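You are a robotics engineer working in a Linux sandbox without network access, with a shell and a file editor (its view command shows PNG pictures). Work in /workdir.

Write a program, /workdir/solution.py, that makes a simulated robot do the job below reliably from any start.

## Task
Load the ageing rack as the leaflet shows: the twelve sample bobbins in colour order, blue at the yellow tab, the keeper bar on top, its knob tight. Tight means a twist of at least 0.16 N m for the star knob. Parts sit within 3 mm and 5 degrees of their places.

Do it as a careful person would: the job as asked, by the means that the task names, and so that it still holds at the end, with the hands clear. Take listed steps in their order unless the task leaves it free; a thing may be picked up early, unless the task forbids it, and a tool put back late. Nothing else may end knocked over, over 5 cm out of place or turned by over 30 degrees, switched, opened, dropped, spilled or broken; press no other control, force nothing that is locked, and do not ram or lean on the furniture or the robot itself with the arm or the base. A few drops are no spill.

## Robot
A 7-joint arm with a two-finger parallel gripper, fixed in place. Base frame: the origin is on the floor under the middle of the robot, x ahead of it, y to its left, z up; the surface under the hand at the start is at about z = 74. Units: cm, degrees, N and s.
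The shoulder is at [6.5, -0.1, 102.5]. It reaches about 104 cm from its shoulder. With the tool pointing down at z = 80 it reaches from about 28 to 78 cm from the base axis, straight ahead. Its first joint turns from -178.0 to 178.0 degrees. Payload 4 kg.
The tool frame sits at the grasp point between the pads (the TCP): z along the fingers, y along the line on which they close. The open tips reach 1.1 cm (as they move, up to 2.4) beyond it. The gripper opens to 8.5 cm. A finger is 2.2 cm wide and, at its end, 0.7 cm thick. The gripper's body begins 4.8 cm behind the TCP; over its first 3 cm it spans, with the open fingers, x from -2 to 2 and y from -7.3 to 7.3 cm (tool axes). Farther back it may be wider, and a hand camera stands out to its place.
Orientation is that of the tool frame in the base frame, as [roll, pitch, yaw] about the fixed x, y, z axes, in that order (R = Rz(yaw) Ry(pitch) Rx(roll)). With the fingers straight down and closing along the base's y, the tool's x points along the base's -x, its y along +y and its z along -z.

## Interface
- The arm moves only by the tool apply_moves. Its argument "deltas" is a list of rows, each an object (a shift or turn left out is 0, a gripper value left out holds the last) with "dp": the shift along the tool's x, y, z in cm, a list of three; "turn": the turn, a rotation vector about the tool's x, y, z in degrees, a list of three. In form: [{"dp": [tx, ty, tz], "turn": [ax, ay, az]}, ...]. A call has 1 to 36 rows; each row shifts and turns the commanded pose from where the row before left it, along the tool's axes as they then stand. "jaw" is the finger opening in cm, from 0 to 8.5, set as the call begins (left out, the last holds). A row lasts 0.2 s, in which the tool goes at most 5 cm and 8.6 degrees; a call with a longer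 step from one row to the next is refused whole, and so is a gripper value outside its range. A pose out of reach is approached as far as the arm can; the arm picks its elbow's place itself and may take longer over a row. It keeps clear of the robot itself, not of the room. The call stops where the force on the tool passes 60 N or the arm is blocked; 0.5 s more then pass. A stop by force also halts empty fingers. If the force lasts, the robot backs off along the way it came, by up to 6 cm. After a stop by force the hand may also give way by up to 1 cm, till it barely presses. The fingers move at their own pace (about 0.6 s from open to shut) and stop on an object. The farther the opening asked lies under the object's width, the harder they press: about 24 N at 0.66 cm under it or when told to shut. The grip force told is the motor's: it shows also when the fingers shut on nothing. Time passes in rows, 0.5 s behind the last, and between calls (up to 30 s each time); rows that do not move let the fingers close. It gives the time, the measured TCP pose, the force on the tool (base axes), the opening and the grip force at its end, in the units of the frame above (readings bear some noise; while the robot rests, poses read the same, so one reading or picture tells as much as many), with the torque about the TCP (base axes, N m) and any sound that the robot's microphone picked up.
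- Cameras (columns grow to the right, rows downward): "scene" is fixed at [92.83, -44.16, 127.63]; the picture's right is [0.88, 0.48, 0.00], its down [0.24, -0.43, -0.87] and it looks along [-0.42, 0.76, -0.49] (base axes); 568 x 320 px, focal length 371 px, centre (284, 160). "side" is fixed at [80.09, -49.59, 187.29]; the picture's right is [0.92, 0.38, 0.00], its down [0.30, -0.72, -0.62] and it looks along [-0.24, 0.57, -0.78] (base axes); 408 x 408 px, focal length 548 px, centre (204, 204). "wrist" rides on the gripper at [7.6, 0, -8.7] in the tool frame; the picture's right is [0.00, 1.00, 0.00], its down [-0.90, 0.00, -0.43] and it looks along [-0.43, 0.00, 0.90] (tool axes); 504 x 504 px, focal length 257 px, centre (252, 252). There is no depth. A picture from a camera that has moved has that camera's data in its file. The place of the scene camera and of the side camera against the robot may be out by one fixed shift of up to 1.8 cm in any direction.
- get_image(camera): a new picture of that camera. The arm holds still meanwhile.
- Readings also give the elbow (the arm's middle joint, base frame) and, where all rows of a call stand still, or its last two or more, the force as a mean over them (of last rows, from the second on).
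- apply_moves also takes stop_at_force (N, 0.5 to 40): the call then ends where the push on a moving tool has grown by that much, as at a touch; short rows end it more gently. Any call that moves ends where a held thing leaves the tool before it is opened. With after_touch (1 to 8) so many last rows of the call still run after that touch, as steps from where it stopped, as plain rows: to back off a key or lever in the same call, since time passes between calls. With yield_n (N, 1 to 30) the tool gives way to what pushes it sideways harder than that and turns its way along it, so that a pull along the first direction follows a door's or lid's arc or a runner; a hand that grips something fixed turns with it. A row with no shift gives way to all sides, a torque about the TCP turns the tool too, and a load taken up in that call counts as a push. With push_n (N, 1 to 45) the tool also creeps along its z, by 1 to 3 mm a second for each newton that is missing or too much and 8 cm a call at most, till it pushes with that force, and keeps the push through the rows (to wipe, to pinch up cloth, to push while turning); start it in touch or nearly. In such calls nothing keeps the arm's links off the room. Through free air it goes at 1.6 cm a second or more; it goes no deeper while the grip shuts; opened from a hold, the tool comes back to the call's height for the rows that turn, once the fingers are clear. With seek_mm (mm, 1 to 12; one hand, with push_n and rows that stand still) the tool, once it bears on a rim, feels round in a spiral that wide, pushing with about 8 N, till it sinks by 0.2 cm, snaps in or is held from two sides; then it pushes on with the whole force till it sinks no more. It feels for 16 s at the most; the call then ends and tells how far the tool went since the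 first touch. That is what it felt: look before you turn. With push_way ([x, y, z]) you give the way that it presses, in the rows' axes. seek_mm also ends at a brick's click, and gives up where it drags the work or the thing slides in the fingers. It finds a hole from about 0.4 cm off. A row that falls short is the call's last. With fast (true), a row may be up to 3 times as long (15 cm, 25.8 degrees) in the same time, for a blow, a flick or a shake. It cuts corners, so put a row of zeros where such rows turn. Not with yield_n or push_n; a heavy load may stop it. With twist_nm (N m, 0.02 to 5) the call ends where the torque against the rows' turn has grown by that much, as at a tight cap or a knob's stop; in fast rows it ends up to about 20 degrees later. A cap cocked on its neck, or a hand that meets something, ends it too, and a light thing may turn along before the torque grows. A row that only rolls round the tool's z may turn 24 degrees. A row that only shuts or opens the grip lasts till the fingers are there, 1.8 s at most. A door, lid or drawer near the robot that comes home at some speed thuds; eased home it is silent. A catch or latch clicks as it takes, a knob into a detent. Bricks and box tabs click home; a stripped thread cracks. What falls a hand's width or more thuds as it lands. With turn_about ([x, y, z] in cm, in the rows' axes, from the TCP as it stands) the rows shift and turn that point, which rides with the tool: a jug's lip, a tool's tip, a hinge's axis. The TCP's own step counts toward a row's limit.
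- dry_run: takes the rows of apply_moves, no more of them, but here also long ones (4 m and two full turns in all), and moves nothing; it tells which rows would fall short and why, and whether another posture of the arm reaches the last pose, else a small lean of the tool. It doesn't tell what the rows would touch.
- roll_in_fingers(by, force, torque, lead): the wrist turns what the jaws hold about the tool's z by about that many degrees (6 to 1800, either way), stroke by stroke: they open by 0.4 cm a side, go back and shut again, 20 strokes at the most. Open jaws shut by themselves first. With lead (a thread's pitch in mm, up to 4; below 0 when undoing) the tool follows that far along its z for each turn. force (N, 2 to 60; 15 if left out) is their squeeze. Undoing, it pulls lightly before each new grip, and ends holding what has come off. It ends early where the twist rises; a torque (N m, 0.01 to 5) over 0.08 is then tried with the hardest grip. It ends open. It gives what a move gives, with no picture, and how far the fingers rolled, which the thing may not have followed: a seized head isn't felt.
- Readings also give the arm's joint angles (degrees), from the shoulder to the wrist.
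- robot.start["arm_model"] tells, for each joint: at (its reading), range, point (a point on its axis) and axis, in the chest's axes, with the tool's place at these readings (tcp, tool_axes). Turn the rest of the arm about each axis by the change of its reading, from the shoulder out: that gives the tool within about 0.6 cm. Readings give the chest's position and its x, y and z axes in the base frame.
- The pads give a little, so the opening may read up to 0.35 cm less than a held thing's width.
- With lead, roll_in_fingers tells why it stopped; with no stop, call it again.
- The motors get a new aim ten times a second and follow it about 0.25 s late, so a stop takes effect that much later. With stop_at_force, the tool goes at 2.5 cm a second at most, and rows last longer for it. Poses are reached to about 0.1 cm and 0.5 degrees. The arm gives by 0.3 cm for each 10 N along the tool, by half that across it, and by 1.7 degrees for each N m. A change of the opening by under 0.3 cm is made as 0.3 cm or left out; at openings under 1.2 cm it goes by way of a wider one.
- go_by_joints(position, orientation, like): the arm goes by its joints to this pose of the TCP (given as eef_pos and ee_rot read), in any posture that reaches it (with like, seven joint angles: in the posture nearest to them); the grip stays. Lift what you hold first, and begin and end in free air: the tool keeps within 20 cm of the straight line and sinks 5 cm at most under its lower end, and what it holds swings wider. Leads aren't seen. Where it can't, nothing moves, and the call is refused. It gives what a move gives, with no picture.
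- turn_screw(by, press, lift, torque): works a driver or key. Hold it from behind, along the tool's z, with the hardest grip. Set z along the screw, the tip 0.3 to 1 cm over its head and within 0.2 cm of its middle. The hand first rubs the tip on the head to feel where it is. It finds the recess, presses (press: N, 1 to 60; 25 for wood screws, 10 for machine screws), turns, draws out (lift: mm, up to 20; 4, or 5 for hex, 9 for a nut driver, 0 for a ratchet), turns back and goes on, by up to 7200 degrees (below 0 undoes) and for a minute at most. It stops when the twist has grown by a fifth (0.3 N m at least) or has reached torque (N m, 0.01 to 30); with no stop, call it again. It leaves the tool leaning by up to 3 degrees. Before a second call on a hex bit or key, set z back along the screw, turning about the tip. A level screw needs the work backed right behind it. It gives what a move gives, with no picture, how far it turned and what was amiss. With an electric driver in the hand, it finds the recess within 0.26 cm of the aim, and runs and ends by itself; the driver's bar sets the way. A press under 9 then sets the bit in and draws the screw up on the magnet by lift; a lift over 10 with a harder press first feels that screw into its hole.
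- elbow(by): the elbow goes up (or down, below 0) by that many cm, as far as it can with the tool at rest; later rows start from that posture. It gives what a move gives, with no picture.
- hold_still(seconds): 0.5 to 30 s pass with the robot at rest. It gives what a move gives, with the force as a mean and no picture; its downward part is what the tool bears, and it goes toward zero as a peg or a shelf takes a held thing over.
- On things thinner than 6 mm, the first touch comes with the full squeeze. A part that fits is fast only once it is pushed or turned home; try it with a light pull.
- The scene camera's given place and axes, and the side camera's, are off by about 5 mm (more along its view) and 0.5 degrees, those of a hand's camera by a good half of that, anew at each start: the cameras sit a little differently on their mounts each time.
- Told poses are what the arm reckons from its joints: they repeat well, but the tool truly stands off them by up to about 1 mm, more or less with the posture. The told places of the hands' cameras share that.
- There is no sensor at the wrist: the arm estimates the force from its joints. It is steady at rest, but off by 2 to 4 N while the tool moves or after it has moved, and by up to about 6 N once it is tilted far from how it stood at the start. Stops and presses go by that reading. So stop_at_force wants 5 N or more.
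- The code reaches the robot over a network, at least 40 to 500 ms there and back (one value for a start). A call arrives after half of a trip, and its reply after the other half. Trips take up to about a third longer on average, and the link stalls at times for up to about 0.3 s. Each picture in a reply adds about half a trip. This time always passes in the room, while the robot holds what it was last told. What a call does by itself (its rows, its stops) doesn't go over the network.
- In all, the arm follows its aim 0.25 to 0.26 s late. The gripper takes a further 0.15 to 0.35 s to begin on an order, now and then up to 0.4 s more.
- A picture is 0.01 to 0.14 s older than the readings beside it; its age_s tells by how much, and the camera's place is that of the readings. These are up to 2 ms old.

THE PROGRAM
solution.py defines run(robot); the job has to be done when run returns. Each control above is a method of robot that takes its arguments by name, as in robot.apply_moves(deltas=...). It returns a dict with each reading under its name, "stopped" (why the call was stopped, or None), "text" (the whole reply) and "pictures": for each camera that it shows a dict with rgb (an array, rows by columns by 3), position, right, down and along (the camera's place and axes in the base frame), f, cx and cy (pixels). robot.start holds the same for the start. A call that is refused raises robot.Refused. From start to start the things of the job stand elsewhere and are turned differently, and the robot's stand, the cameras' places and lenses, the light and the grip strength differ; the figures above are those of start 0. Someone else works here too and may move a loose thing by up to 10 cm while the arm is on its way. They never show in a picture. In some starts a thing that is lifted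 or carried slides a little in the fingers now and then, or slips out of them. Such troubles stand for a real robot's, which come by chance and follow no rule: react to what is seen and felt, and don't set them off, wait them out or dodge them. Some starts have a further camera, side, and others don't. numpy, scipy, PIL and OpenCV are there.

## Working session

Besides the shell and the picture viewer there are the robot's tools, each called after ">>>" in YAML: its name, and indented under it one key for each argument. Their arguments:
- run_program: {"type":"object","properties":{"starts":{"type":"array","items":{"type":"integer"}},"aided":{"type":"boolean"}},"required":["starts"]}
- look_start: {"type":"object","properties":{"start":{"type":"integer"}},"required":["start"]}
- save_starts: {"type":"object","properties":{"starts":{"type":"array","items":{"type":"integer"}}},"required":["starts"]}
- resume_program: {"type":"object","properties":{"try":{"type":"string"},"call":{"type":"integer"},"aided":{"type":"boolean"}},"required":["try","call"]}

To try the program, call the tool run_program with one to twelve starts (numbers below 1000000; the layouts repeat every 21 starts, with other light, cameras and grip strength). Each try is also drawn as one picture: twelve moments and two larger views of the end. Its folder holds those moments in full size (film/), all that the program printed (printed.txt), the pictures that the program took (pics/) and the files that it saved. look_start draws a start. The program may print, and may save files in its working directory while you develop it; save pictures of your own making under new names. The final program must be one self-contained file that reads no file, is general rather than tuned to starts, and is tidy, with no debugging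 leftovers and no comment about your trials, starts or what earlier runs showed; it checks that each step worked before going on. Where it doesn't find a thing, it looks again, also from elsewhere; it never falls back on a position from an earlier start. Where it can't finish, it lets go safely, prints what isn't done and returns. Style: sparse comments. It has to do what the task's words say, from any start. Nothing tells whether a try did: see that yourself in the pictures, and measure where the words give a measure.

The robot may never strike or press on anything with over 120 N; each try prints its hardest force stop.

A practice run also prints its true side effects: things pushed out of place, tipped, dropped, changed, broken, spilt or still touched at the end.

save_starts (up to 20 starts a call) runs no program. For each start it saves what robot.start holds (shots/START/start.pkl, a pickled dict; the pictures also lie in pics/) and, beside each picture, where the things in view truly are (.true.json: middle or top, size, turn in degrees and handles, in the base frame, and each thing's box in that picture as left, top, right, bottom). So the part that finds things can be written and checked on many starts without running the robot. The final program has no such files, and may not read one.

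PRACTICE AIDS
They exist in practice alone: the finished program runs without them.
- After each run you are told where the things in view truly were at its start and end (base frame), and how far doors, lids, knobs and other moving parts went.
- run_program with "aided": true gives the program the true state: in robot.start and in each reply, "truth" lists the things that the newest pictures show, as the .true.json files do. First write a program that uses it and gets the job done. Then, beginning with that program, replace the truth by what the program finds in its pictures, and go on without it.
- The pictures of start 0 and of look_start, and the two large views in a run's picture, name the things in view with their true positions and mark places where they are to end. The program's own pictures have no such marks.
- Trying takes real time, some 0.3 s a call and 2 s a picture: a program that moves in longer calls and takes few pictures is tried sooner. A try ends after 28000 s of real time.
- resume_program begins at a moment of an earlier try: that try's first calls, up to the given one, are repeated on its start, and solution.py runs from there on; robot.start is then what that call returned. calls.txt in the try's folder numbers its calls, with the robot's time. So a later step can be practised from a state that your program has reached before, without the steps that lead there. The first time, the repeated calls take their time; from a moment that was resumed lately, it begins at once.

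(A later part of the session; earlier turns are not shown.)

```bash
cd /workdir && sed -n 1,560p solution.py
```

```text
"""Load the ageing rack: twelve bobbins in colour order, the keeper bar, the star knob."""
import contextlib
import itertools

import cv2
import numpy as np
from scipy import ndimage
from scipy.optimize import least_squares, linear_sum_assignment
from scipy.spatial.transform import Rotation

UP = np.array([0.0, 0.0, 1.0])
ORDER = ("blue", "orange", "green", "brown", "grey", "white",
         "red", "black", "yellow", "purple", "pink", "teal")

# Sizes in cm. The rack's frame: origin on the plate under the stud, x away from the tab.
TABLE_GUESS = 74.0
PLATE = (17.5, 7.8, 1.2)
SPINDLES = np.array([[5.6 * (k % 6 - 2.5), 3.6 if k < 6 else -3.6, 0.0] for k in range(12)])
SPINDLE_H, PIN_H, PIN_X = 3.3, 5.2, 11.2
BOBBIN_R, BOBBIN_H, WINDING_R, BORE_R, GROOVES = 2.2, 3.6, 1.95, 0.52, (0.92, 1.85)
BAR = (16.5, 2.2, 0.8)
BAR_REST, BAR_HOLE_R = 1.2, 0.46
KNOB_R, KNOB_LOBE, KNOB_H, HUB_R, THREAD_R = 1.83, 0.125, 2.0, 1.15, 0.33
CARD_LEAN, CARDS = np.radians(28), ((21.0, 26.5), (10.0, 23.1))

CAMERA = np.array([7.6, 0.0, -8.7])
UPPER_ARM, FOREARM, WRIST = 42.1, 31.4, 31.0
LEAN = 25.0  # at this lean of the tool the hand camera looks straight down
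SAG = 2.0  # room kept under a carried part in case it slides in the fingers
TORQUE = 0.28


class Failed(Exception):
    """The job can't go on."""


class Retry(Exception):
    """A step went wrong; the part has to be looked for anew."""


def flat(angle):
    return np.array([np.cos(np.radians(angle)), np.sin(np.radians(angle)), 0.0])


def unit(vectors):
    return vectors / np.maximum(np.linalg.norm(vectors, axis=-1, keepdims=True), 1e-9)


def turn(vector):
    return Rotation.from_rotvec(vector, degrees=True).as_matrix()


def yawed(angle):
    return turn(UP * angle)


def tipped(axis):
    """The shortest turn that takes the vertical to an axis."""
    return Rotation.align_vectors([axis], [UP])[0].as_matrix()


def wrap(angle, period=360.0):
    return (angle + period / 2) % period - period / 2


def bearing(vector):
    return float(np.degrees(np.arctan2(vector[1], vector[0])))


def between(a, b):
    return float(np.degrees(np.arctan2(np.linalg.norm(np.cross(a, b)), np.dot(a, b))))


def swing(axes, other):
    return float(np.degrees(Rotation.from_matrix(axes.T @ other).magnitude()))


def apart(a, b):
    return float(np.hypot(a[0] - b[0], a[1] - b[1]))


def at_height(point, z):
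    return np.array([point[0], point[1], z])


def attitude(head, lean, roll=0.0):
    """Tool axes with the camera on the side `head` and the fingers leaning that way."""
    return Rotation.from_euler("ZYX", [head, -lean, 180 + roll], degrees=True).as_matrix()


def way_up(axes):
    """The steepest way on which open fingers can come and go: square to the line on which they close."""
    return unit(UP - axes[:, 1] * axes[2, 1])


# ---------------------------------------------------------------- clearance

def tip_reach(opening):
    """How far the finger tips stand beyond the TCP."""
    return np.sqrt(5.75 ** 2 - (opening / 2 - 0.55) ** 2) - 3.3


def hand_shape(opening):
    """Spheres (x, y, z, radius) in the tool frame that cover the hand and the wrist."""
    tip, half = tip_reach(opening), opening / 2
    outline = ((0.35, 0.75), (1.0, 0.8), (1.8, 1.2), (2.6, 1.7), (3.5, 2.3), (4.3, 2.9), (5.0, 3.1), (5.6, 3.1))
    finger = [(x * (0.75 if back < 2 else 1.0), half + y, tip - back, 0.37)
              for back, thick in outline for y in np.arange(thick - 0.35, 0.3, -0.8) for x in (-1, 0, 1)]
    finger += [(x, half + 0.75 + t * (0.55 - half), tip - 4.45 - t * (3.3 + tip), 0.6)
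               for t in (0, 0.15, 0.3, 0.5) for x in (-1.35, 0, 1.35)]
    finger += [(0, 5.3, -6.5, 2.0), (0, 5.2, -8.5, 2.0), (0, 2.3, -6.6, 2.0), (6.0, 3.0, -15.5, 2.4)]
    body = [(8.1, 0, -9.9, 2.1), (5.2, 0, -11.5, 1.4), (-4.6, 0, -10.0, 2.3), (0, 0, -10.5, 4.0)]
    return np.vstack([finger, np.multiply(finger, [1, -1, 1, 1]), body, [(0, 0, -z, 4.9) for z in range(15, 32, 4)]])


def dots(points, radius=0.1):
    return np.c_[points, np.full(len(points), radius)]


def depth(spheres, axes):
    """How far a shape hangs below the TCP."""
    return float((spheres[:, 3] - spheres[:, :3] @ axes[2]).max())


def outside(*gaps):
    gaps = np.array(gaps)
    return np.linalg.norm(np.maximum(gaps, 0), axis=0) + np.minimum(gaps.max(0), 0)


def drum(centre, axes, radius, half):
    """A cylinder, as the function that gives the distances of points from it."""
    def distance(points):
        x, y, z = ((points - centre) @ axes).T
        return outside(np.hypot(x, y) - radius, abs(z) - half)
    return distance


def box(centre, axes, halves):
    return lambda points: outside(*(abs((points - centre) @ axes) - halves).T)


def wedge(foot, yaw, half_x, height):
    """A card that leans back from the middle of its lower edge, with its stand."""
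    axes = yawed(yaw)

    def distance(points):
        x, y, z = ((points - foot) @ axes).T
        front = z * np.sin(CARD_LEAN) - y * np.cos(CARD_LEAN)
        return outside(abs(x) - half_x, np.maximum(front, y - 0.75 * height), z - height)
    return distance


def distances(points, solids):
    return np.min([solid(points) for solid in solids], axis=0)


def clearance(poses, spheres, solids):
    if not solids:
        return np.inf
    points = np.concatenate([p + spheres[:, :3] @ axes.T for p, axes in poses])
    return float((distances(points, solids) - np.tile(spheres[:, 3], len(poses))).min())


# ---------------------------------------------------------------- the arm

class Arm:
    """Keeps the commanded pose (p, axes) and the last reading."""

    def __init__(self, robot):
        self.robot = robot
        self.reading = robot.start
        self.p, self.axes = self.measured()
        self.model, self.chest = robot.start["arm_model"], np.array(robot.start["chest position"])
        self.shoulder = self.chest + at_height(self.model["point"][0], 0.0)

    def measured(self):
        axes = Rotation.from_euler("xyz", self.reading["ee_rot"], degrees=True).as_matrix()
        return np.array(self.reading["eef_pos"], float), axes

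    @property
    def width(self):
        return self.reading["gripper_width"]

    @property
    def tangled(self):
        """Whether the joints have drifted far from their usual posture."""
        q = self.reading["joint angles"]
        return q[5] < 0 or max(abs(q[0] - self.azimuth(self.p)), abs(q[2]), abs(q[4])) > 105

    def pose_at(self, joints):
        model = self.model
        p, axes = np.array(model["tcp"], float), np.transpose(model["tool_axes"])
        for angle, point, axis in list(zip(joints - model["at"], model["point"], model["axis"]))[::-1]:
            rotation = turn(np.multiply(axis, angle))
            p, axes = point + rotation @ (p - point), rotation @ axes
        return self.chest + p, axes

    def azimuth(self, p):
        return bearing(p - self.shoulder)

    def stance(self, p, axes):
        """A pose's heading, within half a turn of the arm's own, its lean and its roll."""
        azimuth = self.azimuth(p)
        return np.array([azimuth + wrap(bearing(axes[:, 0]) - azimuth), np.degrees(np.arcsin(axes[2, 0])),
                         np.degrees(np.arctan2(-axes[2, 1], -axes[2, 2]))])

    def strain(self, p, axes):
        """How awkward a pose is with the elbow up: 0 at ease, infinite out of reach."""
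        arm = p - WRIST * axes[:, 2] - self.shoulder
        span, radius = np.linalg.norm(arm), np.hypot(arm[0], arm[1])
        if not 27.5 < span < 72.3 or radius < 14:
            return np.inf
        along = (span ** 2 + UPPER_ARM ** 2 - FOREARM ** 2) / (2 * span)
        above = unit(np.cross(arm, np.cross(UP, arm)))
        forearm = arm * (1 - along / span) - above * np.sqrt(UPPER_ARM ** 2 - along ** 2)
        bend = between(forearm, axes[:, 2])
        hinge = np.cross(axes[:, 2], forearm)
        roll, twist = between(hinge, np.cross(arm, UP)), between(hinge, axes[:, 1])
        excess = [(28 - bend) / 25, (12 - bend) / 3, (bend - 104) / 6, (roll - 105) / 25, (twist - 135) / 25,
                  (span - 69.5) / 4, (31 - span) / 4, (20 - radius) / 8]
        return float(np.maximum(excess, 0).sum())

    def eased(self, p, stance):
        """A stance with less lean and no roll, for travelling, unless that is harder to reach at a point."""
        mild = np.array([stance[0], np.clip(stance[1], 0, 35), 0])
        return mild if self.strain(p, attitude(*mild)) < self.strain(p, attitude(*stance)) + 0.5 else stance

    def rows(self, poses, step):
        rows, p, axes = [], self.p, self.axes
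        for goal, goal_axes in poses:
            spin = Rotation.from_matrix(axes.T @ goal_axes).as_rotvec(degrees=True)
            n = int(max(1, np.ceil(np.linalg.norm(goal - p) / step), np.ceil(np.linalg.norm(spin) / 8.4)))
            for k in range(n):
                shift = (axes @ turn(spin * k / n)).T @ (goal - p) / n
                rows.append({"dp": shift.tolist(), "turn": (spin / n).tolist()})
            p, axes = goal, goal_axes
        return rows

    def run(self, rows, **options):
        """Runs rows; tells whether they all ran."""
        for first in range(0, len(rows), 36):
            part = rows[first:first + 36]
            self.reading = self.robot.apply_moves(deltas=part, **options)
            for row in part:
                self.p = self.p + self.axes @ row["dp"]
                self.axes = self.axes @ turn(row["turn"])
            p, axes = self.measured()
            if self.reading["stopped"] or "push_n" in options:
                self.p, self.axes = p, axes
                return not self.reading["stopped"]
            if np.linalg.norm(p - self.p) > 1.0 or swing(axes, self.axes) > 4:
                self.p, self.axes = p, axes
                return False
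        return True

    def follow(self, poses, step=4.0, **options):
        return self.run(self.rows(poses, step), **options)

    def shift(self, by, step=3.0, **options):
        return self.follow([(self.p + by, self.axes)], step, **options)

    def aim(self, p, axes, step=3.0, **options):
        """Moves by what the measured pose lacks of a goal."""
        now, now_axes = self.measured()
        return self.follow([(self.p + p - now, axes @ now_axes.T @ self.axes)], step, **options)

    def rest(self, count=1, **options):
        return self.run([{"dp": [0.0] * 3, "turn": [0.0] * 3}] * count, **options)

    def grip(self, opening):
        self.rest(jaw=float(opening))

    def call(self, control, **arguments):
        """Uses a control that picks its own motion."""
        self.reading = getattr(self.robot, control)(**arguments)
        self.p, self.axes = self.measured()

    def by_joints(self, p, axes, like):
        self.call("go_by_joints", position=p.tolist(), like=[float(angle) for angle in like],
                  orientation=Rotation.from_matrix(axes).as_euler("xyz", degrees=True).tolist())

    def unwind(self, floor):
        """Returns to the usual posture in short steps of the joints, with the tool kept above a height."""
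        start, home = np.array(self.reading["joint angles"]), np.array([self.azimuth(self.p), 5, 0, 100, 0, 50, 0])
        shares = np.linspace(0, 1, 2 + int(abs(home - start).max() / 30))[1:, None]
        for lift in (0, 15, 30, 45, 60):
            path = start + shares * (home - start) - np.sin(np.pi * shares) * lift * np.eye(7)[1]
            if min(self.pose_at(joints)[0][2] for joints in path) > floor:
                break
        for joints in path:
            with contextlib.suppress(self.robot.Refused):
                self.by_joints(*self.pose_at(joints), joints)

    def raise_elbow(self):
        across = unit(np.cross(UP, self.p - WRIST * self.axes[:, 2] - self.shoulder))
        if abs((np.array(self.reading["elbow"]) - self.shoulder) @ across) > 14:
            self.call("elbow", by=25)


def glide(stops, step):
    """Poses along straight lines through stops (p, stance), at most a step apart."""
    poses = []
    for (p0, stance0), (p1, stance1) in zip(stops, stops[1:]):
        n = int(np.ceil(max(np.linalg.norm(p1 - p0), np.linalg.norm(stance1 - stance0) / 2) / step - 0.1))
        poses += [(p0 + (p1 - p0) * k / n, attitude(*(stance0 + (stance1 - stance0) * k / n))) for k in range(1, n + 1)]
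    return poses or [(stops[-1][0], attitude(*stops[-1][1]))]

# ---------------------------------------------------------------- pictures

def hand_mask(opening):
    """The pixels of the hand camera that the gripper covers."""
    tip, half = tip_reach(opening), opening / 2
    links = [([(half, tip), (half + 0.8, tip), (half, tip - 3.8), (half + 0.8, tip - 3.8)], 1.1),
             ([(half + 0.7, tip - 0.9), (half + 1.4, tip - 2.0), (half + 0.1, tip - 4.4), (half + 3.2, tip - 4.8),
               (half + 3.2, tip - 5.6)], 1.3),
             ([(half + 0.1, tip - 4.1), (half + 1.4, tip - 4.1), (0.5, -7.6), (2.4, -8.0)], 2.0),
             ([(half + 2.0, tip - 4.8), (half + 3.3, tip - 4.8), (5.4, -8.6), (7.4, -8.4)], 1.1),
             ([(0.0, -6.5), (3.2, -6.6), (0.0, -8.6), (4.0, -8.6)], 2.1)]
    axes = np.array([[0, 1, 0], [-0.903, 0, -0.43], [-0.43, 0, 0.903]])
    mask = np.zeros((504, 504), np.uint8)
    for corners, depth in links:
        for side in (-1, 1):
            q = (np.array([(x, side * y, z) for y, z in corners for x in (-depth, depth)]) - CAMERA) @ axes.T
            cv2.fillConvexPoly(mask, cv2.convexHull(np.int32(252 + 256.7 * q[:, :2] / q[:, 2:])), 1)
    mask[408:] = 1
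    return mask


class View:
    """A picture of the hand camera."""

    def __init__(self, picture, opening, mount):
        self.rgb = np.asarray(picture["rgb"], np.float32) / 255
        self.lab = cv2.cvtColor(self.rgb, cv2.COLOR_RGB2Lab)
        self.told = (np.array(picture["position"], float),
                     np.array([picture[k] for k in ("right", "down", "along")], float).T)
        self.f, self.middle = picture["f"], np.array([picture["cx"], picture["cy"]]) - 0.5
        hand = cv2.resize(hand_mask(opening), self.rgb.shape[1::-1], interpolation=cv2.INTER_NEAREST)
        dark = (self.lab[..., 0] < 22).astype(np.uint8)
        hand |= cv2.dilate(hand, disc(14)) & dark if opening > 4.8 or opening < 3 else 0
        self.free = 1 - cv2.dilate(hand, disc(4)).astype(np.float32)
        self.free[:2], self.free[:, :2], self.free[:, -2:] = 0, 0, 0
        self.mount(mount)

    def mount(self, error):
        """Applies the error of the camera's mounting: a shift and a turn in its own axes."""
        position, axes = self.told
        self.position, self.axes = position + axes @ error[:3], axes @ turn(error[3:])

    def project(self, points):
        q = (points - self.position) @ self.axes
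        return self.middle + self.f * q[..., :2] / np.maximum(q[..., 2:], 0.01)

    def scale(self, point):
        return self.f / max(float((point - self.position) @ self.axes[:, 2]), 1.0)

    def sees(self, points):
        return sample(self.free, self.project(points)) > 0.99

    def colours(self, points):
        return sample(self.lab, self.project(points))


def disc(radius):
    return cv2.getStructuringElement(cv2.MORPH_ELLIPSE, (2 * radius + 1, 2 * radius + 1))


def sample(image, pixels, method=cv2.INTER_LINEAR):
    shape = pixels.shape[:-1]
    grid = np.clip(pixels.reshape(-1, 2), -9, 9999).astype(np.float32)
    count = len(grid)
    grid = np.concatenate([grid, np.zeros((-count % 512 or 512, 2), np.float32)]).reshape(-1, 512, 2)
    values = cv2.remap(image, grid, None, method)
    return values.reshape(-1, *image.shape[2:])[:count].reshape(shape + image.shape[2:])


def patch(centre, axes, half_x, half_y, cell):
    """Points of a grid in the plane of the first two axes."""
    x, y = np.meshgrid(np.arange(-round(half_x / cell), round(half_x / cell) + 1) * cell,
                       np.arange(-round(half_y / cell), round(half_y / cell) + 1) * cell)
    return centre + x[..., None] * axes[:, 0] + y[..., None] * axes[:, 1]


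def edge_field(lab, blur, floor):
    """Per pixel the doubled angle of the colour gradient as (cos, sin), fading out below `floor`."""
    smooth = cv2.GaussianBlur(lab, (0, 0), blur)
    gx, gy = (cv2.Sobel(smooth, cv2.CV_32F, *d) / 8 for d in ((1, 0), (0, 1)))
    xx, yy, xy = (gx * gx).sum(2), (gy * gy).sum(2), (gx * gy).sum(2)
    return np.dstack([xx - yy, 2 * xy]) / (xx + yy + floor ** 2)[..., None]


class Plan:
    """The edges that several views agree on in a plane, level unless axes are given."""

    def __init__(self, views, centre, half, cell=0.16, axes=np.eye(3)):
        self.cell, self.points = cell, patch(centre, axes, *np.broadcast_to(half, 2), cell)
        total, squares, seen = 0.0, 0.0, 0.0
        for view in views:
            pixels = view.project(self.points)
            free = cv2.erode(sample(view.free, pixels), disc(2))
            field = edge_field(sample(view.lab, pixels), 0.8, 2.0) * free[..., None]
            total, squares, seen = total + field, squares + (field ** 2).sum(2), seen + free
        self.field = total / np.maximum(seen, 1)[..., None]
        self.agreement = ((total ** 2).sum(2) - squares) / np.maximum(seen * (seen - 1), 2)

    def match(self, points, tangents):
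        """How well a flat outline fits at each place, 1 at best."""
        size = int(np.abs(points[:, :2]).max() / self.cell) + 2
        kernel = np.zeros((2 * size + 1, 2 * size + 1, 2), np.float32)
        column, row = (np.rint(points[:, :2] / self.cell).astype(int) + size).T
        angle = 2 * np.arctan2(tangents[:, 1], tangents[:, 0])
        np.add.at(kernel, (row, column), -np.c_[np.cos(angle), np.sin(angle)] / len(points))
        return sum(cv2.filter2D(self.field[..., k], -1, kernel[..., k], borderType=cv2.BORDER_CONSTANT)
                   for k in range(2))

    def search(self, outline, yaws, least, spacing):
        """The best fits of an outline as (score, centre, yaw), best first."""
        points, tangents = outline
        scores = np.array([self.match(points @ yawed(yaw).T, tangents @ yawed(yaw).T) for yaw in yaws])
        best = scores.max(0)
        peaks = (best > least) & (best == ndimage.maximum_filter(best, int(2 * spacing / self.cell)))
        found = [(float(best[i, j]), self.points[i, j], float(yaws[scores[:, i, j].argmax()]))
                 for i, j in np.argwhere(peaks)]
        return sorted(found, key=lambda item: -item[0])


# ---------------------------------------------------------------- outlines

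def ring(radius, count, z=0.0, x=0.0, lobe=0.0):
    angle = (np.arange(count) + 0.5) * 2 * np.pi / count
    out = np.c_[np.cos(angle), np.sin(angle), np.zeros(count)]
    r, r_dash = radius + lobe * np.cos(5 * angle), -5 * lobe * np.sin(5 * angle)
    tangents = np.cross(UP, out) * r[:, None] + out * r_dash[:, None]
    return out * r[:, None] + [x, 0, z], tangents / np.linalg.norm(tangents, axis=1)[:, None]


def rectangle(half_x, half_y, pitch, z=0.0):
    corners = np.array([[1, -1, 0], [1, 1, 0], [-1, 1, 0], [-1, -1, 0]]) * [half_x, half_y, 0] + UP * z
    sides = []
    for a, b in zip(corners, np.roll(corners, -1, 0)):
        length = np.linalg.norm(b - a)
        t = np.linspace(0.3, length - 0.3, int(length / pitch))[:, None] / length
        sides.append((a + (b - a) * t, np.tile((b - a) / length, (len(t), 1))))
    return joined(*sides)


def joined(*outlines):
    return tuple(np.concatenate(part) for part in zip(*outlines))


class Shape:
    """A part's edges about its middle. Each is (outline, face, outer): the face is +1 above and -1 below,
    and an outer edge also shows from the side."""

    def __init__(self, radius, half, edges):
        self.radius, self.half = radius, half
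        self.points, self.tangents = joined(*[outline for outline, _, _ in edges])
        self.face = np.concatenate([np.full(len(outline[0]), face) for outline, face, _ in edges])
        self.outer = np.concatenate([np.full(len(outline[0]), outer) for outline, _, outer in edges])
        self.top = self.points[self.face > 0], self.tangents[self.face > 0]

    def visible(self, eye):
        rays = unit(eye - self.points)
        from_side = (rays * np.cross(self.tangents, UP)).sum(1) > 0.12
        return (rays[:, 2] * self.face > np.where(self.outer, 0.05, 0.3)) | (self.outer & from_side)


BOBBIN = Shape(BOBBIN_R, BOBBIN_H / 2, [
    (ring(radius, count, face * (BOBBIN_H / 2 - 0.1)), face, outer)
    for face in (1, -1) for radius, count, outer in ((BOBBIN_R, 56, True), (BORE_R, 28, False))])
KNOB = Shape(KNOB_R, KNOB_H / 2, [
    (ring(KNOB_R, 60, 0.95, lobe=KNOB_LOBE), 1, True), (ring(KNOB_R, 60, -0.4, lobe=KNOB_LOBE), -1, True),
    (ring(HUB_R, 32, -1.0), -1, False)])
KEEPER = Shape(BAR[1], BAR[2] / 2, [
    edge for face in (1, -1) for edge in [(rectangle(BAR[0], BAR[1], 0.6, face * BAR[2] / 2), face, True)]
    + [(ring(BAR_HOLE_R, 20, face * BAR[2] / 2, x), face, False) for x in (-PIN_X, 0, PIN_X)]])
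RACK = Shape(PLATE[1], PLATE[2] / 2, [(rectangle(PLATE[0], PLATE[1], 0.5), 1, True)])


def find_edges(view, points, tangents, reach):
    """For each outline point: the nearest strong edge across it, as pixel, normal and strength."""
    pixels = view.project(points)
    along = view.project(points + 0.02 * tangents) - pixels
    along /= np.maximum(np.linalg.norm(along, axis=1, keepdims=True), 1e-9)
    normals = along[:, ::-1] * [1, -1]
    offsets = np.arange(-reach - 1, reach + 1.01, 0.25)
    line = pixels[:, None] + offsets[:, None] * normals[:, None]
    profile = sum(sample(view.lab, line + along[:, None] * k) for k in (-1, 0, 1)) / 3
    slope = np.linalg.norm(ndimage.gaussian_filter1d(profile, 2.4, axis=1, order=1, mode="nearest"), axis=2) * 4
    inner = slope[:, 1:-1]
    peaks = inner * (inner >= slope[:, :-2]) * (inner > slope[:, 2:])
    best = (np.sqrt(peaks) * np.exp(-0.5 * (offsets[1:-1] / reach) ** 2)).argmax(1) + 1
    rows = np.arange(len(points))
    a, b, c = slope[rows, best - 1], slope[rows, best], slope[rows, best + 1]
    shift = offsets[best] + 0.125 * np.clip((a - c) / np.minimum(a - 2 * b + c, -1e-6), -1, 1)
    return pixels + shift[:, None] * normals, normals, peaks[rows, best - 1]


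def fit_part(views, part, centre, axes, freedom, reach=0.3):
    """Fits a part's edges to the views. The rows of `freedom` are the motions allowed, each a shift and
    a turn of likely size. Gives centre, axes and the share of the visible outline that lies on edges."""
    freedom, x, support = np.asarray(freedom, float), np.zeros(len(freedom)), 0.0

    def posed(x):
        motion = x @ freedom
        return centre + motion[:3], turn(motion[3:]) @ axes

    for shrink in (1.0, 0.6, 0.35, 0.0, 0.0):
        c, r = posed(x)
        matches = []
        for view in views:
            shown = part.visible((view.position - c) @ r) & view.sees(c + part.points @ r.T)
            if shown.sum() > 8:
                pixels = max(1.5, shrink * reach * view.scale(c))
                points = part.points[shown]
                matches.append((view, points, *find_edges(view, c + points @ r.T, part.tangents[shown] @ r.T, pixels)))
        if not matches:
            return centre, axes, 0.0
        strength = np.concatenate([m[4] for m in matches])
        weight = strength / np.hypot(strength, 4.0)

        def gaps(x):
            c, r = posed(x)
            return np.concatenate([((view.project(c + points @ r.T) - found) * normals).sum(1)
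                                   for view, points, found, normals, _ in matches])

        soft = max(0.4, 0.3 * pixels)
        for _ in range(4):
            gap = gaps(x)
            jacobian = np.array([gaps(x + step) - gap for step in np.eye(len(x)) * 1e-3]).T / 1e-3
            w = weight ** 2 / (1 + (gap / soft) ** 2)
            x = x - np.linalg.solve(jacobian.T * w @ jacobian + np.eye(len(x)), jacobian.T * w @ gap + x)
        support = float(np.mean(np.minimum(strength / 2.5, 1) * (np.abs(gaps(x)) < 0.9)))
    return (*posed(x), support)


def grooves(view, centre, axes):
    """How plainly the grooves in a bobbin's top show at a pose, 1 at best."""
    contrast = []
    for radius in GROOVES:
        rings = [centre + ring(radius + side, 60, BOBBIN.half * np.sign(axes[2, 2]))[0] @ axes.T
                 for side in (-0.09, 0, 0.09)]
        inner, line, outer = (np.log(view.colours(points)[:, 0] + 3) for points in rings)
        contrast.append(np.clip(5 * (inner + outer - 2 * line), -1, 1) * view.sees(rings[1]))
    return float(np.mean(contrast))


def motions(shifts=(), turns=()):
    return np.array([[*v, 0, 0, 0] for v in shifts] + [[0, 0, 0, *v] for v in turns], float)


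LEVEL = motions(np.eye(3)[:2])
LEVEL_TURN = motions(np.eye(3)[:2], [UP * 10])
LOOSE = motions(np.eye(3), np.eye(3) * 15)


# ---------------------------------------------------------------- the rack

# Where the ink of each spindle's number has its centre, on the plate.
NUMBERS = SPINDLES + [0, -3.16, 0] + np.array([
```

```bash
cd /workdir && sed -n 560,1060p solution.py
```

```text
NUMBERS = SPINDLES + [0, -3.16, 0] + np.array([
    [-0.01, -0.05], [-0.01, -0.03], [0.03, 0.02], [0.05, 0.00], [0.00, 0.03], [-0.02, 0.00],
    [0.01, 0.13], [0.00, 0.01], [0.01, 0.03], [0.07, 0.00], [0.00, -0.03], [0.02, 0.00]]) @ np.eye(3)[:2]


def read_numbers(view, origin, axes):
    """The numbers that show clean in a view, as (index, pixel)."""
    found, cell = [], 0.05
    for k, place in enumerate(NUMBERS):
        centre = origin + axes @ place
        half_x = 0.78 if k >= 9 else 0.52
        for _ in range(3):
            points = patch(centre, axes, 1.3, 1.0, cell)
            x, y = np.moveaxis((points - centre) @ axes[:, :2], -1, 0)
            inside = (abs(x) < half_x) & (abs(y) < 0.62)
            grey = view.colours(points)[..., 0]
            paper = cv2.morphologyEx(grey, cv2.MORPH_CLOSE, np.ones((13, 13), np.uint8))
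            ink = np.clip((paper - grey) / (paper + 2), 0, 1)
            ink = np.clip(ink - 0.25 * ink[inside].max(), 0, 1)
            mass = (ink * inside).sum()
            if mass < 1.5 or not view.sees(points[inside]).all():
                break
            centre = (points * (ink * inside)[..., None]).sum((0, 1)) / mass
        else:
            border = (abs(x) < half_x + 0.16) & (abs(y) < 0.7) & ~inside
            height = np.sqrt((ink * inside * y * y).sum() / mass)
            even = paper[inside | border].min() > 0.72 * paper[inside].max()
            if even and (ink * border).sum() < 0.05 * mass and 0.19 < height < 0.36:
                found.append((k, view.project(centre)))
    return found


def spot_rack(views, centre):
    """A first pose (origin, yaw) of the rack from its outline and the yellow tab, or None."""
    plan = Plan(views, at_height(centre, TABLE_GUESS + PLATE[2]), 42, 0.25)
    best = None
    for score, origin, yaw in plan.search(RACK.top, np.arange(0, 180, 1.5), 0.35, 3)[:6]:
        for way in (yaw - 180, yaw):
            tab, plate = (patch(origin + yawed(way) @ [x, 4.5, 0], yawed(way), 0.4, 2, 0.4) for x in (-18.5, -16.6))
            yellow = [np.median(v.colours(tab)[..., 2]) - np.median(v.colours(plate)[..., 2])
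                      for v in views if v.sees(tab).all()]
            if yellow and np.median(yellow) > 16 and (best is None or score > best[0]):
                best = (score, origin, way)
    return best and best[1:]


def fit_rack(views, origin, yaw, mount, calibrate):
    """Adjusts the rack's pose, and if asked the camera's mounting, to the numbers. Also gives how many agree."""
    x = np.r_[mount, origin, yaw]
    for soft in (1.5, 0.5, 0.3):
        for view in views:
            view.mount(x[:6])
        marks = [(view, read_numbers(view, x[6:9], yawed(x[9]))) for view in views]
        marks = [(view, NUMBERS[[k for k, _ in found]], np.array([p for _, p in found]))
                 for view, found in marks if found]
        if not marks:
            return origin, yaw, mount, 0

        def gaps(x):
            for view in views:
                view.mount(x[:6])
            return np.concatenate([view.project(x[6:9] + places @ yawed(x[9]).T) - pixels
                                   for view, places, pixels in marks])

        def residuals(x):
            gap = gaps(x).ravel()
            robust = np.sign(gap) * np.sqrt(np.log1p((gap / soft) ** 2)) * soft / 0.4
            drift = x[:6] / 0.27 if calibrate else (x[:6] - mount) / 0.002
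            return np.r_[robust, drift, (x[8] - TABLE_GUESS - PLATE[2]) / 0.15]

        x = least_squares(residuals, x).x
    return x[6:9], x[9], x[:6], int((np.linalg.norm(gaps(x), axis=1) < 0.8).sum())


# ---------------------------------------------------------------- colours

# Linear RGB on a scale where the table has TABLE_TINT.
TABLE_TINT = np.array([1.0, 0.88, 0.70])
TINTS = {name: np.array(tint) for name, tint in {
    "blue": (0.0, 0.23, 0.95), "orange": (1.35, 0.29, 0.0), "green": (0.0, 0.57, 0.06), "brown": (0.31, 0.10, 0.01),
    "grey": (0.31, 0.35, 0.39), "white": (1.5, 1.5, 1.5), "red": (1.13, 0.04, 0.0), "black": (0.02, 0.02, 0.02),
    "yellow": (1.65, 1.03, 0.0), "purple": (0.24, 0.12, 0.72), "pink": (1.3, 0.45, 0.68), "teal": (0.07, 0.83, 0.81),
    "knob": (0.03, 0.03, 0.03)}.items()}


def balanced(view, table):
    """The picture in linear RGB, balanced on points of the table."""
    linear = view.rgb ** 2.2
    shown = table[view.sees(table)]
    level = np.median(sample(linear, view.project(shown)) if len(shown) > 20 else linear[view.free > 0], axis=0)
    return (linear * TABLE_TINT / level).astype(np.float32)


def mismatch(colours, tint, shade=0.65):
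    """How far colours lie from a tint that may be shaded or washed out by gloss, in standard deviations."""
    own = tint - tint.mean()
    if np.ptp(tint) > 0.2:
        gain = colours @ own / (own @ own)
    else:
        gain = colours.mean(-1) / tint.mean()
    rest = colours - np.clip(gain, shade, 1.5)[..., None] * tint
    gloss = np.clip(rest.mean(-1), 0, np.clip(2 * gain - 0.5, 0.04, 1.0))
    error = np.linalg.norm(rest - gloss[..., None], axis=-1) / (0.012 + 0.06 * colours.max(-1))
    return np.hypot(error, gloss / (0.15 + 0.7 * np.ptp(tint)))


def likeness(colours, name):
    """Per pixel, how likely it shows the named part rather than the table."""
    own = np.exp(-0.25 * mismatch(colours, TINTS[name], 0.12) ** 2)
    shade = np.clip(colours.mean(-1) / TABLE_TINT.mean(), 0.12, 1.4)[..., None]
    table = np.linalg.norm(colours - shade * TABLE_TINT, axis=-1) / (0.004 + 0.04 * colours.max(-1))
    return (own * (1 - np.exp(-0.25 * table ** 2))).astype(np.float32)


def top_colour(views, top, radii=(1.2, 1.5)):
    """The colour round a point on a level face, in the view with the least gloss."""
    points = top + joined(*[ring(radius, 24) for radius in radii])[0]
    colours = [np.median(sample(view.tints, view.project(points[shown])), axis=0)
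               for view in views for shown in [view.sees(points)] if shown.mean() > 0.6]
    return min(colours, key=min, default=TABLE_TINT)


def has_hole(views, top):
    """Whether a level face has a dark hole at a point."""
    ratios = [top_colour([view], top, (0.05, 0.15)).sum() / top_colour([view], top, (0.7, 0.9)).sum()
              for view in views if view.sees(top[None])[0]]
    return bool(ratios) and np.median(ratios) < 0.5


# ---------------------------------------------------------------- parts

def find_standing(views, centre, half):
    """The middles of the bobbins that stand upright with their middle at the height of `centre`."""
    found = []
    for _, top, _ in Plan(views, centre + UP * BOBBIN.half, half).search(BOBBIN.top, [0], 0.42, 3.4)[:20]:
        middle, _, support = fit_part(views, BOBBIN, top - UP * BOBBIN.half, np.eye(3), LEVEL)
        if support > 0.55:
            found.append(middle)
    return found


def find_level(views, shape, centre, half, yaws, cell=0.16):
    """Poses (score, middle, axes) of the knob or the bar that lies level with its middle at the height of `centre`."""
    found = []
    for score, top, yaw in Plan(views, centre + UP * shape.half, half, cell).search(shape.top, yaws, 0.3, 3)[:16]:
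        middle, axes, support = fit_part(views, shape, top - UP * shape.half, yawed(yaw), LEVEL_TURN)
        found.append((score * support, middle, axes))
    return sorted(found, key=lambda item: -item[0])


def edge_match(view, field, points, tangents):
    """For each point of an outline, how well the picture's edges run along it, 1 at best."""
    pixels = view.project(points)
    dx, dy = np.moveaxis(unit(view.project(points + 0.05 * tangents) - pixels), -1, 0)
    found = sample(field, pixels)
    return (dy * dy - dx * dx) * found[..., 0] - 2 * dx * dy * found[..., 1]


def bobbin_match(view, field, centres, frames):
    """For bobbins at many poses: how well their edges show in a view, and their outlines from the middle."""
    angle = (np.arange(24) + 0.5) * np.pi / 12
    cos, sin, front = np.cos(angle)[:, None], np.sin(angle)[:, None], np.cos(angle) > 0
    ray, middle = unit(view.position - centres), centres[:, None]
    facing = (frames[..., 2] * ray).sum(1)
    near = (frames[..., 2] * np.where(facing < 0, -1, 1)[:, None])[:, None]
    side = unit(np.cross(near, ray[:, None] + 1e-6))
    out = cos * np.cross(side, near) + sin * side
    along, rim, end = np.cross(near, out), out * BOBBIN_R, near * (BOBBIN.half - 0.1)
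    flanks = np.concatenate([side * way * WINDING_R + end * t for way in (-1, 1) for t in (-0.5, -0.1, 0.3)], 1)
    groups = ((rim + end, along, 1.0), (rim[:, front] - end, along[:, front], 0.7),
              (out[:, ::2] * BORE_R + end, along[:, ::2], np.clip(1.5 * abs(facing) - 0.3, 0, 0.7)),
              (flanks[:, :3], near, np.clip(1.3 - 1.5 * abs(facing), 0, 0.6)),
              (flanks[:, 3:], near, np.clip(1.3 - 1.5 * abs(facing), 0, 0.6)))
    edges = sum(weight * edge_match(view, field, middle + points, tangents).mean(1)
                for points, tangents, weight in groups) / sum(weight for _, _, weight in groups)
    return edges, np.concatenate([rim[:, ~front] + end, rim[:, front] - end, flanks], 1)


def knob_match(view, field, centres, frames):
    """The same for the knob, of which only the outline and the hole show well."""
    ray, middle, placed = unit(view.position - centres)[:, None], centres[:, None], frames.transpose(0, 2, 1)
    side = unit(np.cross(ray, view.axes[:, 1]))
    ways = ring(1, 20)[0] @ np.concatenate([side, np.cross(ray, side), ray], 1)
    points = KNOB.points[::2] @ placed
    corners = np.take_along_axis(points, (ways @ points.transpose(0, 2, 1)).argmax(2)[..., None], 1)
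    outline = (corners + np.roll(corners, 1, 1)) / 2
    edges = edge_match(view, field, middle + outline, np.cross(ray, ways + np.roll(ways, 1, 1))).mean(1)
    rim, tangents = ring(THREAD_R, 10, -KNOB.half)
    hole = edge_match(view, field, middle + rim @ placed, tangents @ placed).mean(1)
    return edges + (hole - 0.2) * np.clip(-(ray[:, 0] * frames[..., 2]).sum(1) - 0.4, 0, 0.3), outline


def pose_scores(views, maps, shape, centres, frames):
    """How well a bobbin or the knob at many poses agrees with the edges and with its colour."""
    total, count = 0.0, 0.0
    for view, (like, field) in zip(views, maps):
        edges, outline = (knob_match if shape is KNOB else bobbin_match)(view, field, centres, frames)
        core, inner, outer = (view.project(centres[:, None] + outline * k) for k in (0.45, 0.88, 1.15))
        colour = (0.4 * sample(like, core) + sample(like, inner) - sample(like, outer)).mean(1)
        weight = np.clip(sample(view.free, outer).mean(1) * 2 - 1, 0, 1)
        total, count = total + weight * (1.4 * edges + 0.7 * colour), count + weight
    return total / np.maximum(count + 0.2, 2.5)


def clues(view, name, bar):
    """Maps of a part's colour and of the edges, played down where the bar's outline (points) explains them."""
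    cover = np.zeros(view.free.shape, np.float32)
    if len(bar):
        cv2.fillConvexPoly(cover, cv2.convexHull(np.int32(np.clip(view.project(bar), -9999, 9999))), 1)
    rim = cv2.morphologyEx(cover, cv2.MORPH_GRADIENT, disc(2))
    pale = np.ptp(TINTS[name]) < 0.2 < TINTS[name].mean()
    return (likeness(view.tints, name) * view.free * (1 - 0.5 * pale * cv2.dilate(cover, disc(1))).astype(np.float32),
            edge_field(view.lab, 0.8, 2.0) * (1 - 0.7 * rim[..., None]))


def find_fallen(views, shape, name, centre, half, solids, bar):
    """Likely poses (score, middle, axes) of a bobbin or the knob that lies anyhow."""
    cell, rng = 0.6, np.random.default_rng(0)
    likes, fields = zip(*[clues(view, name, bar) for view in views])
    grid = patch(centre, np.eye(3), half, half, cell)[..., None, :] + UP * np.arange(1.0, 10, cell)[:, None]
    total, count = 0.0, 0.0
    for view, like in zip(views, likes):
        pixels = view.project(grid)
        total = total + np.sqrt(sample(cv2.GaussianBlur(like, (0, 0), 0.9 * view.scale(centre)), pixels))
        count = count + sample(view.free, pixels)
    share = total / np.maximum(count + 0.3, 2.3)
    seeds, share = grid[share > 0.3], share[share > 0.3]
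    share = share * (distances(seeds, solids) > 0.6 * shape.half)
    if not share.any():
        return []
    count = int(np.clip(8 * np.count_nonzero(share), 12000, 90000))
    centres = seeds[rng.choice(len(seeds), count, p=share ** 2 / (share ** 2).sum())]
    tilts = rng.choice([0, 90, 90, 180], count) + rng.normal(size=count) * rng.choice([3, 30], count)
    spins = rng.uniform(0, 360, (2, count))
    frames = Rotation.from_euler("ZYZ", np.c_[spins[0], tilts, spins[1]], degrees=True).as_matrix()
    for blur, keep, spread in ((2.5, 600, 0.45), (2.0, 200, 0.3), (1.5, 60, 0.2), (0.9, 20, 0.1), (0.6, 8, 0.05)):
        maps = [[cv2.GaussianBlur(image, (0, 0), blur) for image in pair] for pair in zip(likes, fields)]
        scores = np.concatenate([pose_scores(views, maps, shape, centres[k:k + 3000], frames[k:k + 3000])
                                 for k in range(0, len(centres), 3000)])
        order = np.argsort(np.where(distances(centres, solids) > 0.5 * shape.half, -scores, 9))
        axes = frames[..., 2] * (1 if shape is KNOB else np.sign(frames[:, 2:, 2]))
        kinds = np.rint(np.c_[centres, 2 * axes])[order]
        best = order[np.sort(np.unique(kinds, axis=0, return_index=True)[1])[:keep]]
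        centres, frames, scores = centres[best], frames[best], scores[best]
        for _ in range(30):
            shifts, turns = rng.normal(size=(2, len(best), 3)) * spread * rng.random((2, len(best), 1))
            new_centres, new_frames = centres + shifts, turn(50 * turns) @ frames
            new_scores = pose_scores(views, maps, shape, new_centres, new_frames)
            won = (new_scores > scores) & (distances(new_centres, solids) > 0.5 * shape.half)
            centres[won], frames[won], scores[won] = new_centres[won], new_frames[won], new_scores[won]
    if shape is KNOB:
        return list(zip(scores, centres, frames))
    fits = [fit_part(views, shape, middle, tipped(axes[:, 2] * np.copysign(1, axes[2, 2])), LOOSE * 0.3)
            for middle, axes in zip(centres, frames)]
    return [(score + support - 0.5, middle, axes) for score, (middle, axes, support) in zip(scores, fits)]


def find_fallen_bar(views, centre, half):
    """Likely poses (score, middle, axes) of the bar at any height, level or not."""
    found = []
    for height in np.arange(0.8, 8.1, 0.9):
        plan = Plan(views, centre + UP * height, half, 0.25)
        for _, top, yaw in plan.search(KEEPER.top, np.arange(0, 180, 2), 0.15, 2)[:3]:
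            for tilt in ((0, 0, 0), (30, 0, 0), (-30, 0, 0), (0, 7, 0), (0, -7, 0)):
                middle, axes = top - UP * KEEPER.half, yawed(yaw) @ turn(tilt)
                for reach in (1.0, 0.4):
                    middle, axes, support = fit_part(views, KEEPER, middle, axes, LOOSE, reach)
                shown = max(view.sees(middle + KEEPER.points @ axes.T).mean() for view in views)
                found.append((1.6 * support ** 2 * min(shown + 0.2, 1), middle, axes))
    return found


def find_cards(views, origin, yaw):
    """The leaflet and the colour card behind the rack, each as (foot, yaw, half width, height)."""
    cards, sweeps, cell = [], [], 0.3
    for slant in np.arange(-7.5, 7.6, 2.5):
        axes = yawed(yaw + slant) @ turn([90 - np.degrees(CARD_LEAN), 0, 0])
        for y in np.arange(8, 26, 0.4):
            foot = origin + yawed(yaw) @ [0, y, -PLATE[2]]
            plan = Plan(views, foot + axes[:, 1] * 6, (45, 6), cell, axes)
            sweeps.append((plan.agreement.mean(0), plan.points[0], yaw + slant))
    usual = np.median([columns for columns, _, _ in sweeps], axis=0)
    taken = np.zeros(len(usual), bool)
    for half, height in CARDS:
        span = int(2 * half / cell)
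        means = np.array([ndimage.uniform_filter1d(np.where(taken, -0.1, columns - usual), span, mode="constant")
                          for columns, _, _ in sweeps])
        best, column = np.unravel_index(means.argmax(), means.shape)
        if means.max() > 0.08:
            cards.append((sweeps[best][1][column], sweeps[best][2], half + 1.0, height))
            taken[max(column - span // 2, 0):column + span // 2] = True
    return cards


# ---------------------------------------------------------------- the job

# The headings against the rack in which a part may be seated, as (cost, heading).
SEAT_HEADS = {BOBBIN: [(0.003 * abs(head) + 0.5 * (abs(head) > 90), head)
                       for head in (0, 10, -10, 20, -20, 30, -30, -40, 160, 170, 180, -170)],
              KEEPER: [(0, 0), (1, 180)],
              KNOB: [(0.003 * abs(head - 90), head) for head in range(30, 151, 15)]}
# Scores in the search for a lost part: below the first it isn't there, from the second on it is.
DOUBTFUL, SURE = 0.9, 1.12


class Part:
    """A part, where it was last seen and where it has to sit."""

    def __init__(self, name, shape, place):
        self.name, self.shape, self.place = name, shape, place
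        self.seat = self.centre = None
        self.axes = np.eye(3)
        self.known = self.done = False
        self.tried, self.failures = [], 0

    def __str__(self):
        return self.name + " bobbin" if self.shape is BOBBIN else self.name

    def see(self, centre, axes=np.eye(3)):
        self.centre, self.axes, self.known = centre, axes, True

    def tilt(self, axis):
        angle = between(axis, UP)
        return angle if self.shape is KNOB else min(angle, 180 - angle)

    @property
    def level(self):
        return self.tilt(self.axes[:, 2]) < 7

    @property
    def seated(self):
        play = 0.4 if self.shape is KNOB else 0.6
        return self.level and apart(self.centre, self.seat) < 0.5 and abs(self.centre[2] - self.seat[2]) < play

    @property
    def on_stud(self):
        return self.shape is KNOB and apart(self.centre, self.seat) < 0.7 and self.axes[2, 2] > 0.9

    def solid(self, centre, axes):
        if self.shape is KEEPER:
            return box(centre, axes, [BAR[0], BAR[1], BAR[2] / 2])
        return drum(centre, axes, self.shape.radius + (self.shape is KNOB) * KNOB_LOBE, self.shape.half)


class Hold:
    """A part's pose in the tool frame."""

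    def __init__(self, part, p, axes, width):
        self.part, self.width = part, width
        self.update(p, axes)

    def update(self, p, axes):
        self.centre, self.axes = (self.part.centre - p) @ axes, axes.T @ self.part.axes
        points = self.centre + self.part.shape.points[::3] @ self.axes.T
        self.spheres = np.vstack([hand_shape(self.width), dots(points)])
        self.carried = np.vstack([self.spheres, dots(points - SAG * UP @ axes)])

    def follow(self, p, axes):
        self.part.centre, self.part.axes = p + axes @ self.centre, axes @ self.axes


class Job:
    def __init__(self, robot):
        self.robot, self.arm = robot, Arm(robot)
        self.mount = np.zeros(6)
        self.origin, self.yaw = None, 0.0
        self.parts = [Part(name, BOBBIN, spindle + UP * BOBBIN.half) for name, spindle in zip(ORDER, SPINDLES)]
        self.bar = Part("keeper bar", KEEPER, UP * (BOBBIN_H + KEEPER.half))
        self.knob = Part("knob", KNOB, UP * (BOBBIN_H + BAR[2] + KNOB.half))
        self.parts += [self.bar, self.knob]
        self.fixtures, self.plate, self.pins, self.strays, self.homes = [], [], [], [], []
        self.hold, self.held_up = None, False

    # ------------------------------------------------------------ the room

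    def at(self, x, y, z=0.0):
        return self.origin + yawed(self.yaw) @ [x, y, z]

    @property
    def table(self):
        return self.origin[2] - PLATE[2]

    def solids(self, but=None):
        return (self.fixtures + self.plate + self.pins
                + [drum(middle, np.eye(3), BOBBIN_R, BOBBIN.half) for middle in self.strays]
                + [part.solid(part.centre, part.axes) for part in self.parts if part.known and part is not but])

    def place_rack(self, origin, yaw):
        self.origin, self.yaw, axes = origin, yaw, yawed(yaw)
        self.plate = [box(self.at(-1, 0, -PLATE[2]), axes, [PLATE[0] + 1, PLATE[1], PLATE[2]])]
        self.pins = ([drum(self.at(x, y), axes, 0.4, SPINDLE_H) for x, y, _ in SPINDLES]
                     + [drum(self.at(x, 0), axes, 0.35, PIN_H) for x in (-PIN_X, 0, PIN_X)])
        for part in self.parts:
            part.seat = self.at(*part.place)
            if part.done:
                part.see(part.seat, axes)

    def balance(self, view):
        local = patch(np.zeros(3), np.eye(3), 46, 13, 1.0).reshape(-1, 3)
        local = local[(abs(local[:, 0]) > PLATE[0] + 3) | (abs(abs(local[:, 1]) - PLATE[1] - 2.5) < 2)]
        view.tints = balanced(view, at_height(self.origin, self.table) + local @ yawed(self.yaw).T)

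    def picture(self):
        view = View(self.robot.get_image(camera="wrist")["pictures"]["wrist"], self.arm.width, self.mount)
        if self.origin is not None:
            self.balance(view)
        return view

    # ------------------------------------------------------------ moving

    def choose(self, options, solids, lifts=(0, 1, 2, 3.5, 6, 9)):
        """The best of options (cost, p, axes, spheres, ...) to come down to, with its whole cost, or None."""
        best, least = None, np.inf
        for option in sorted(options, key=lambda option: option[0]):
            cost, p, axes, spheres = option[:4]
            if cost >= least:
                break
            poses = [(p + way_up(axes) * lift, axes) for lift in lifts]
            cost += max(self.arm.strain(*poses[0]), self.arm.strain(*poses[-1]))
            if cost < least:
                gap = clearance(poses, spheres, solids)
                cost += 1.5 * max(1.0 - gap, 0) + 8 * max(0.2 - gap, 0)
                if cost < least:
                    best, least = (cost, *option[1:]), cost
        return best

    def travel(self, goal, axes, opening=None):
        """Goes up, across at the lowest height that is clear, and down to a pose."""
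        arm, part = self.arm, self.hold and self.hold.part
        if self.held_up or (arm.tangled and not part):
            self.untangle()
        spheres = self.hold.carried if part else hand_shape(max(arm.width, opening or 0))
        margin = 2.2 if part and part.shape is KEEPER else 1.3
        first, last, solids = arm.stance(arm.p, arm.axes), arm.stance(goal, axes), self.solids(but=part)
        mild = [arm.eased(arm.p, first), arm.eased(goal, last)]
        hang = max(depth(spheres, attitude(*stance)) for stance in (first, last, *mild))
        reach = (apart(arm.p, arm.shoulder) + apart(goal, arm.shoulder)) / 2
        best, least = None, np.inf
        for height in (3.0, 5.0, 6.3, 7.9, 9.0, 11.0, 14.0, 19.0, 27.0, 34.0)[0 if part else 1:]:
            z = max(self.table + height + hang, min(arm.p[2], goal[2]))
            start, end = at_height(arm.p, max(z, arm.p[2])), at_height(goal, max(z, goal[2]))
            middle = (start + end) / 2
            for detour in (None, 0, -8, 8, -16):
                cost = 0.05 * (z - self.table - hang) + (0 if detour is None else 0.2 + 0.01 * abs(detour))
                if cost >= least:
                    continue
                stops = [(start, first), (start, mild[0]), (end, mild[1]), (end, last)]
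                if detour is not None:
                    place = at_height(arm.shoulder + flat(arm.azimuth(middle)) * (reach + detour), middle[2])
                    stops.insert(2, (place, np.mean(mild, 0)))
                poses = glide(stops, 1.5)
                strains = np.array([arm.strain(*pose) for pose in poses[::2]])
                cost += np.minimum(strains, 30).mean() + 4 * np.isinf(strains).any()
                if cost < least:
                    gap = clearance(poses, spheres, solids)
                    cost += 4 * max(margin - gap, 0)
                    if cost < least:
                        best, least = stops, cost
        if best[0][0][2] > arm.p[2] + 0.1:
            self.moved(arm.shift(best[0][0] - arm.p, step=2.0))
        poses = glide(best, 3.0 if part else 3.9) + [(best[-1][0], axes), (goal, axes)]
        self.moved(arm.follow(poses, **({} if opening is None else {"jaw": float(opening)})))

    def untangle(self):
        """Takes the arm up into free air and back to its usual posture."""
        arm, self.held_up = self.arm, False
        arm.shift(UP * max(self.table + 20 - arm.p[2], 0), step=2.0)
        arm.follow([(at_height(arm.shoulder + flat(arm.azimuth(arm.p)) * 44, self.table + 30), arm.axes)], step=3.0)
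        arm.unwind(self.table + 24)
        self.moved()

    def moved(self, completed=True):
        """Checks the move just made, and that what was held still is."""
        if self.hold:
            self.hold.follow(*self.arm.measured())
            if self.arm.width < self.hold.width - 0.7:
                self.hold = None
                raise Retry("it slipped out of the fingers")
        if not completed:
            self.held_up = True
            raise Retry("the arm was held up")

    def view_from(self, eye, head, lean):
        """A picture with the camera at or near a point."""
        outward, spheres = flat(self.arm.azimuth(eye)), hand_shape(8.5)
        options = []
        for shift in (0, 3, -4, 6, -8, -13, -19):
            for more_head in (0, -30, 30, -60, 60):
                for more_lean in (0, -8, 10, -16, 20):
                    axes = attitude(head + more_head, lean + more_lean)
                    cost = 0.07 * abs(shift) + 0.012 * abs(more_head) + 0.02 * abs(more_lean)
                    options.append((cost, eye + outward * shift - axes @ CAMERA, axes, spheres + [0, 0, 0, 1.5]))
        best = self.choose(options, self.solids(), (0,))
        if best is None:
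            return []
        with contextlib.suppress(Retry):
            self.travel(best[1], best[2], 8.5)
        self.arm.raise_elbow()
        return [self.picture()]

    def views_round(self, point):
```

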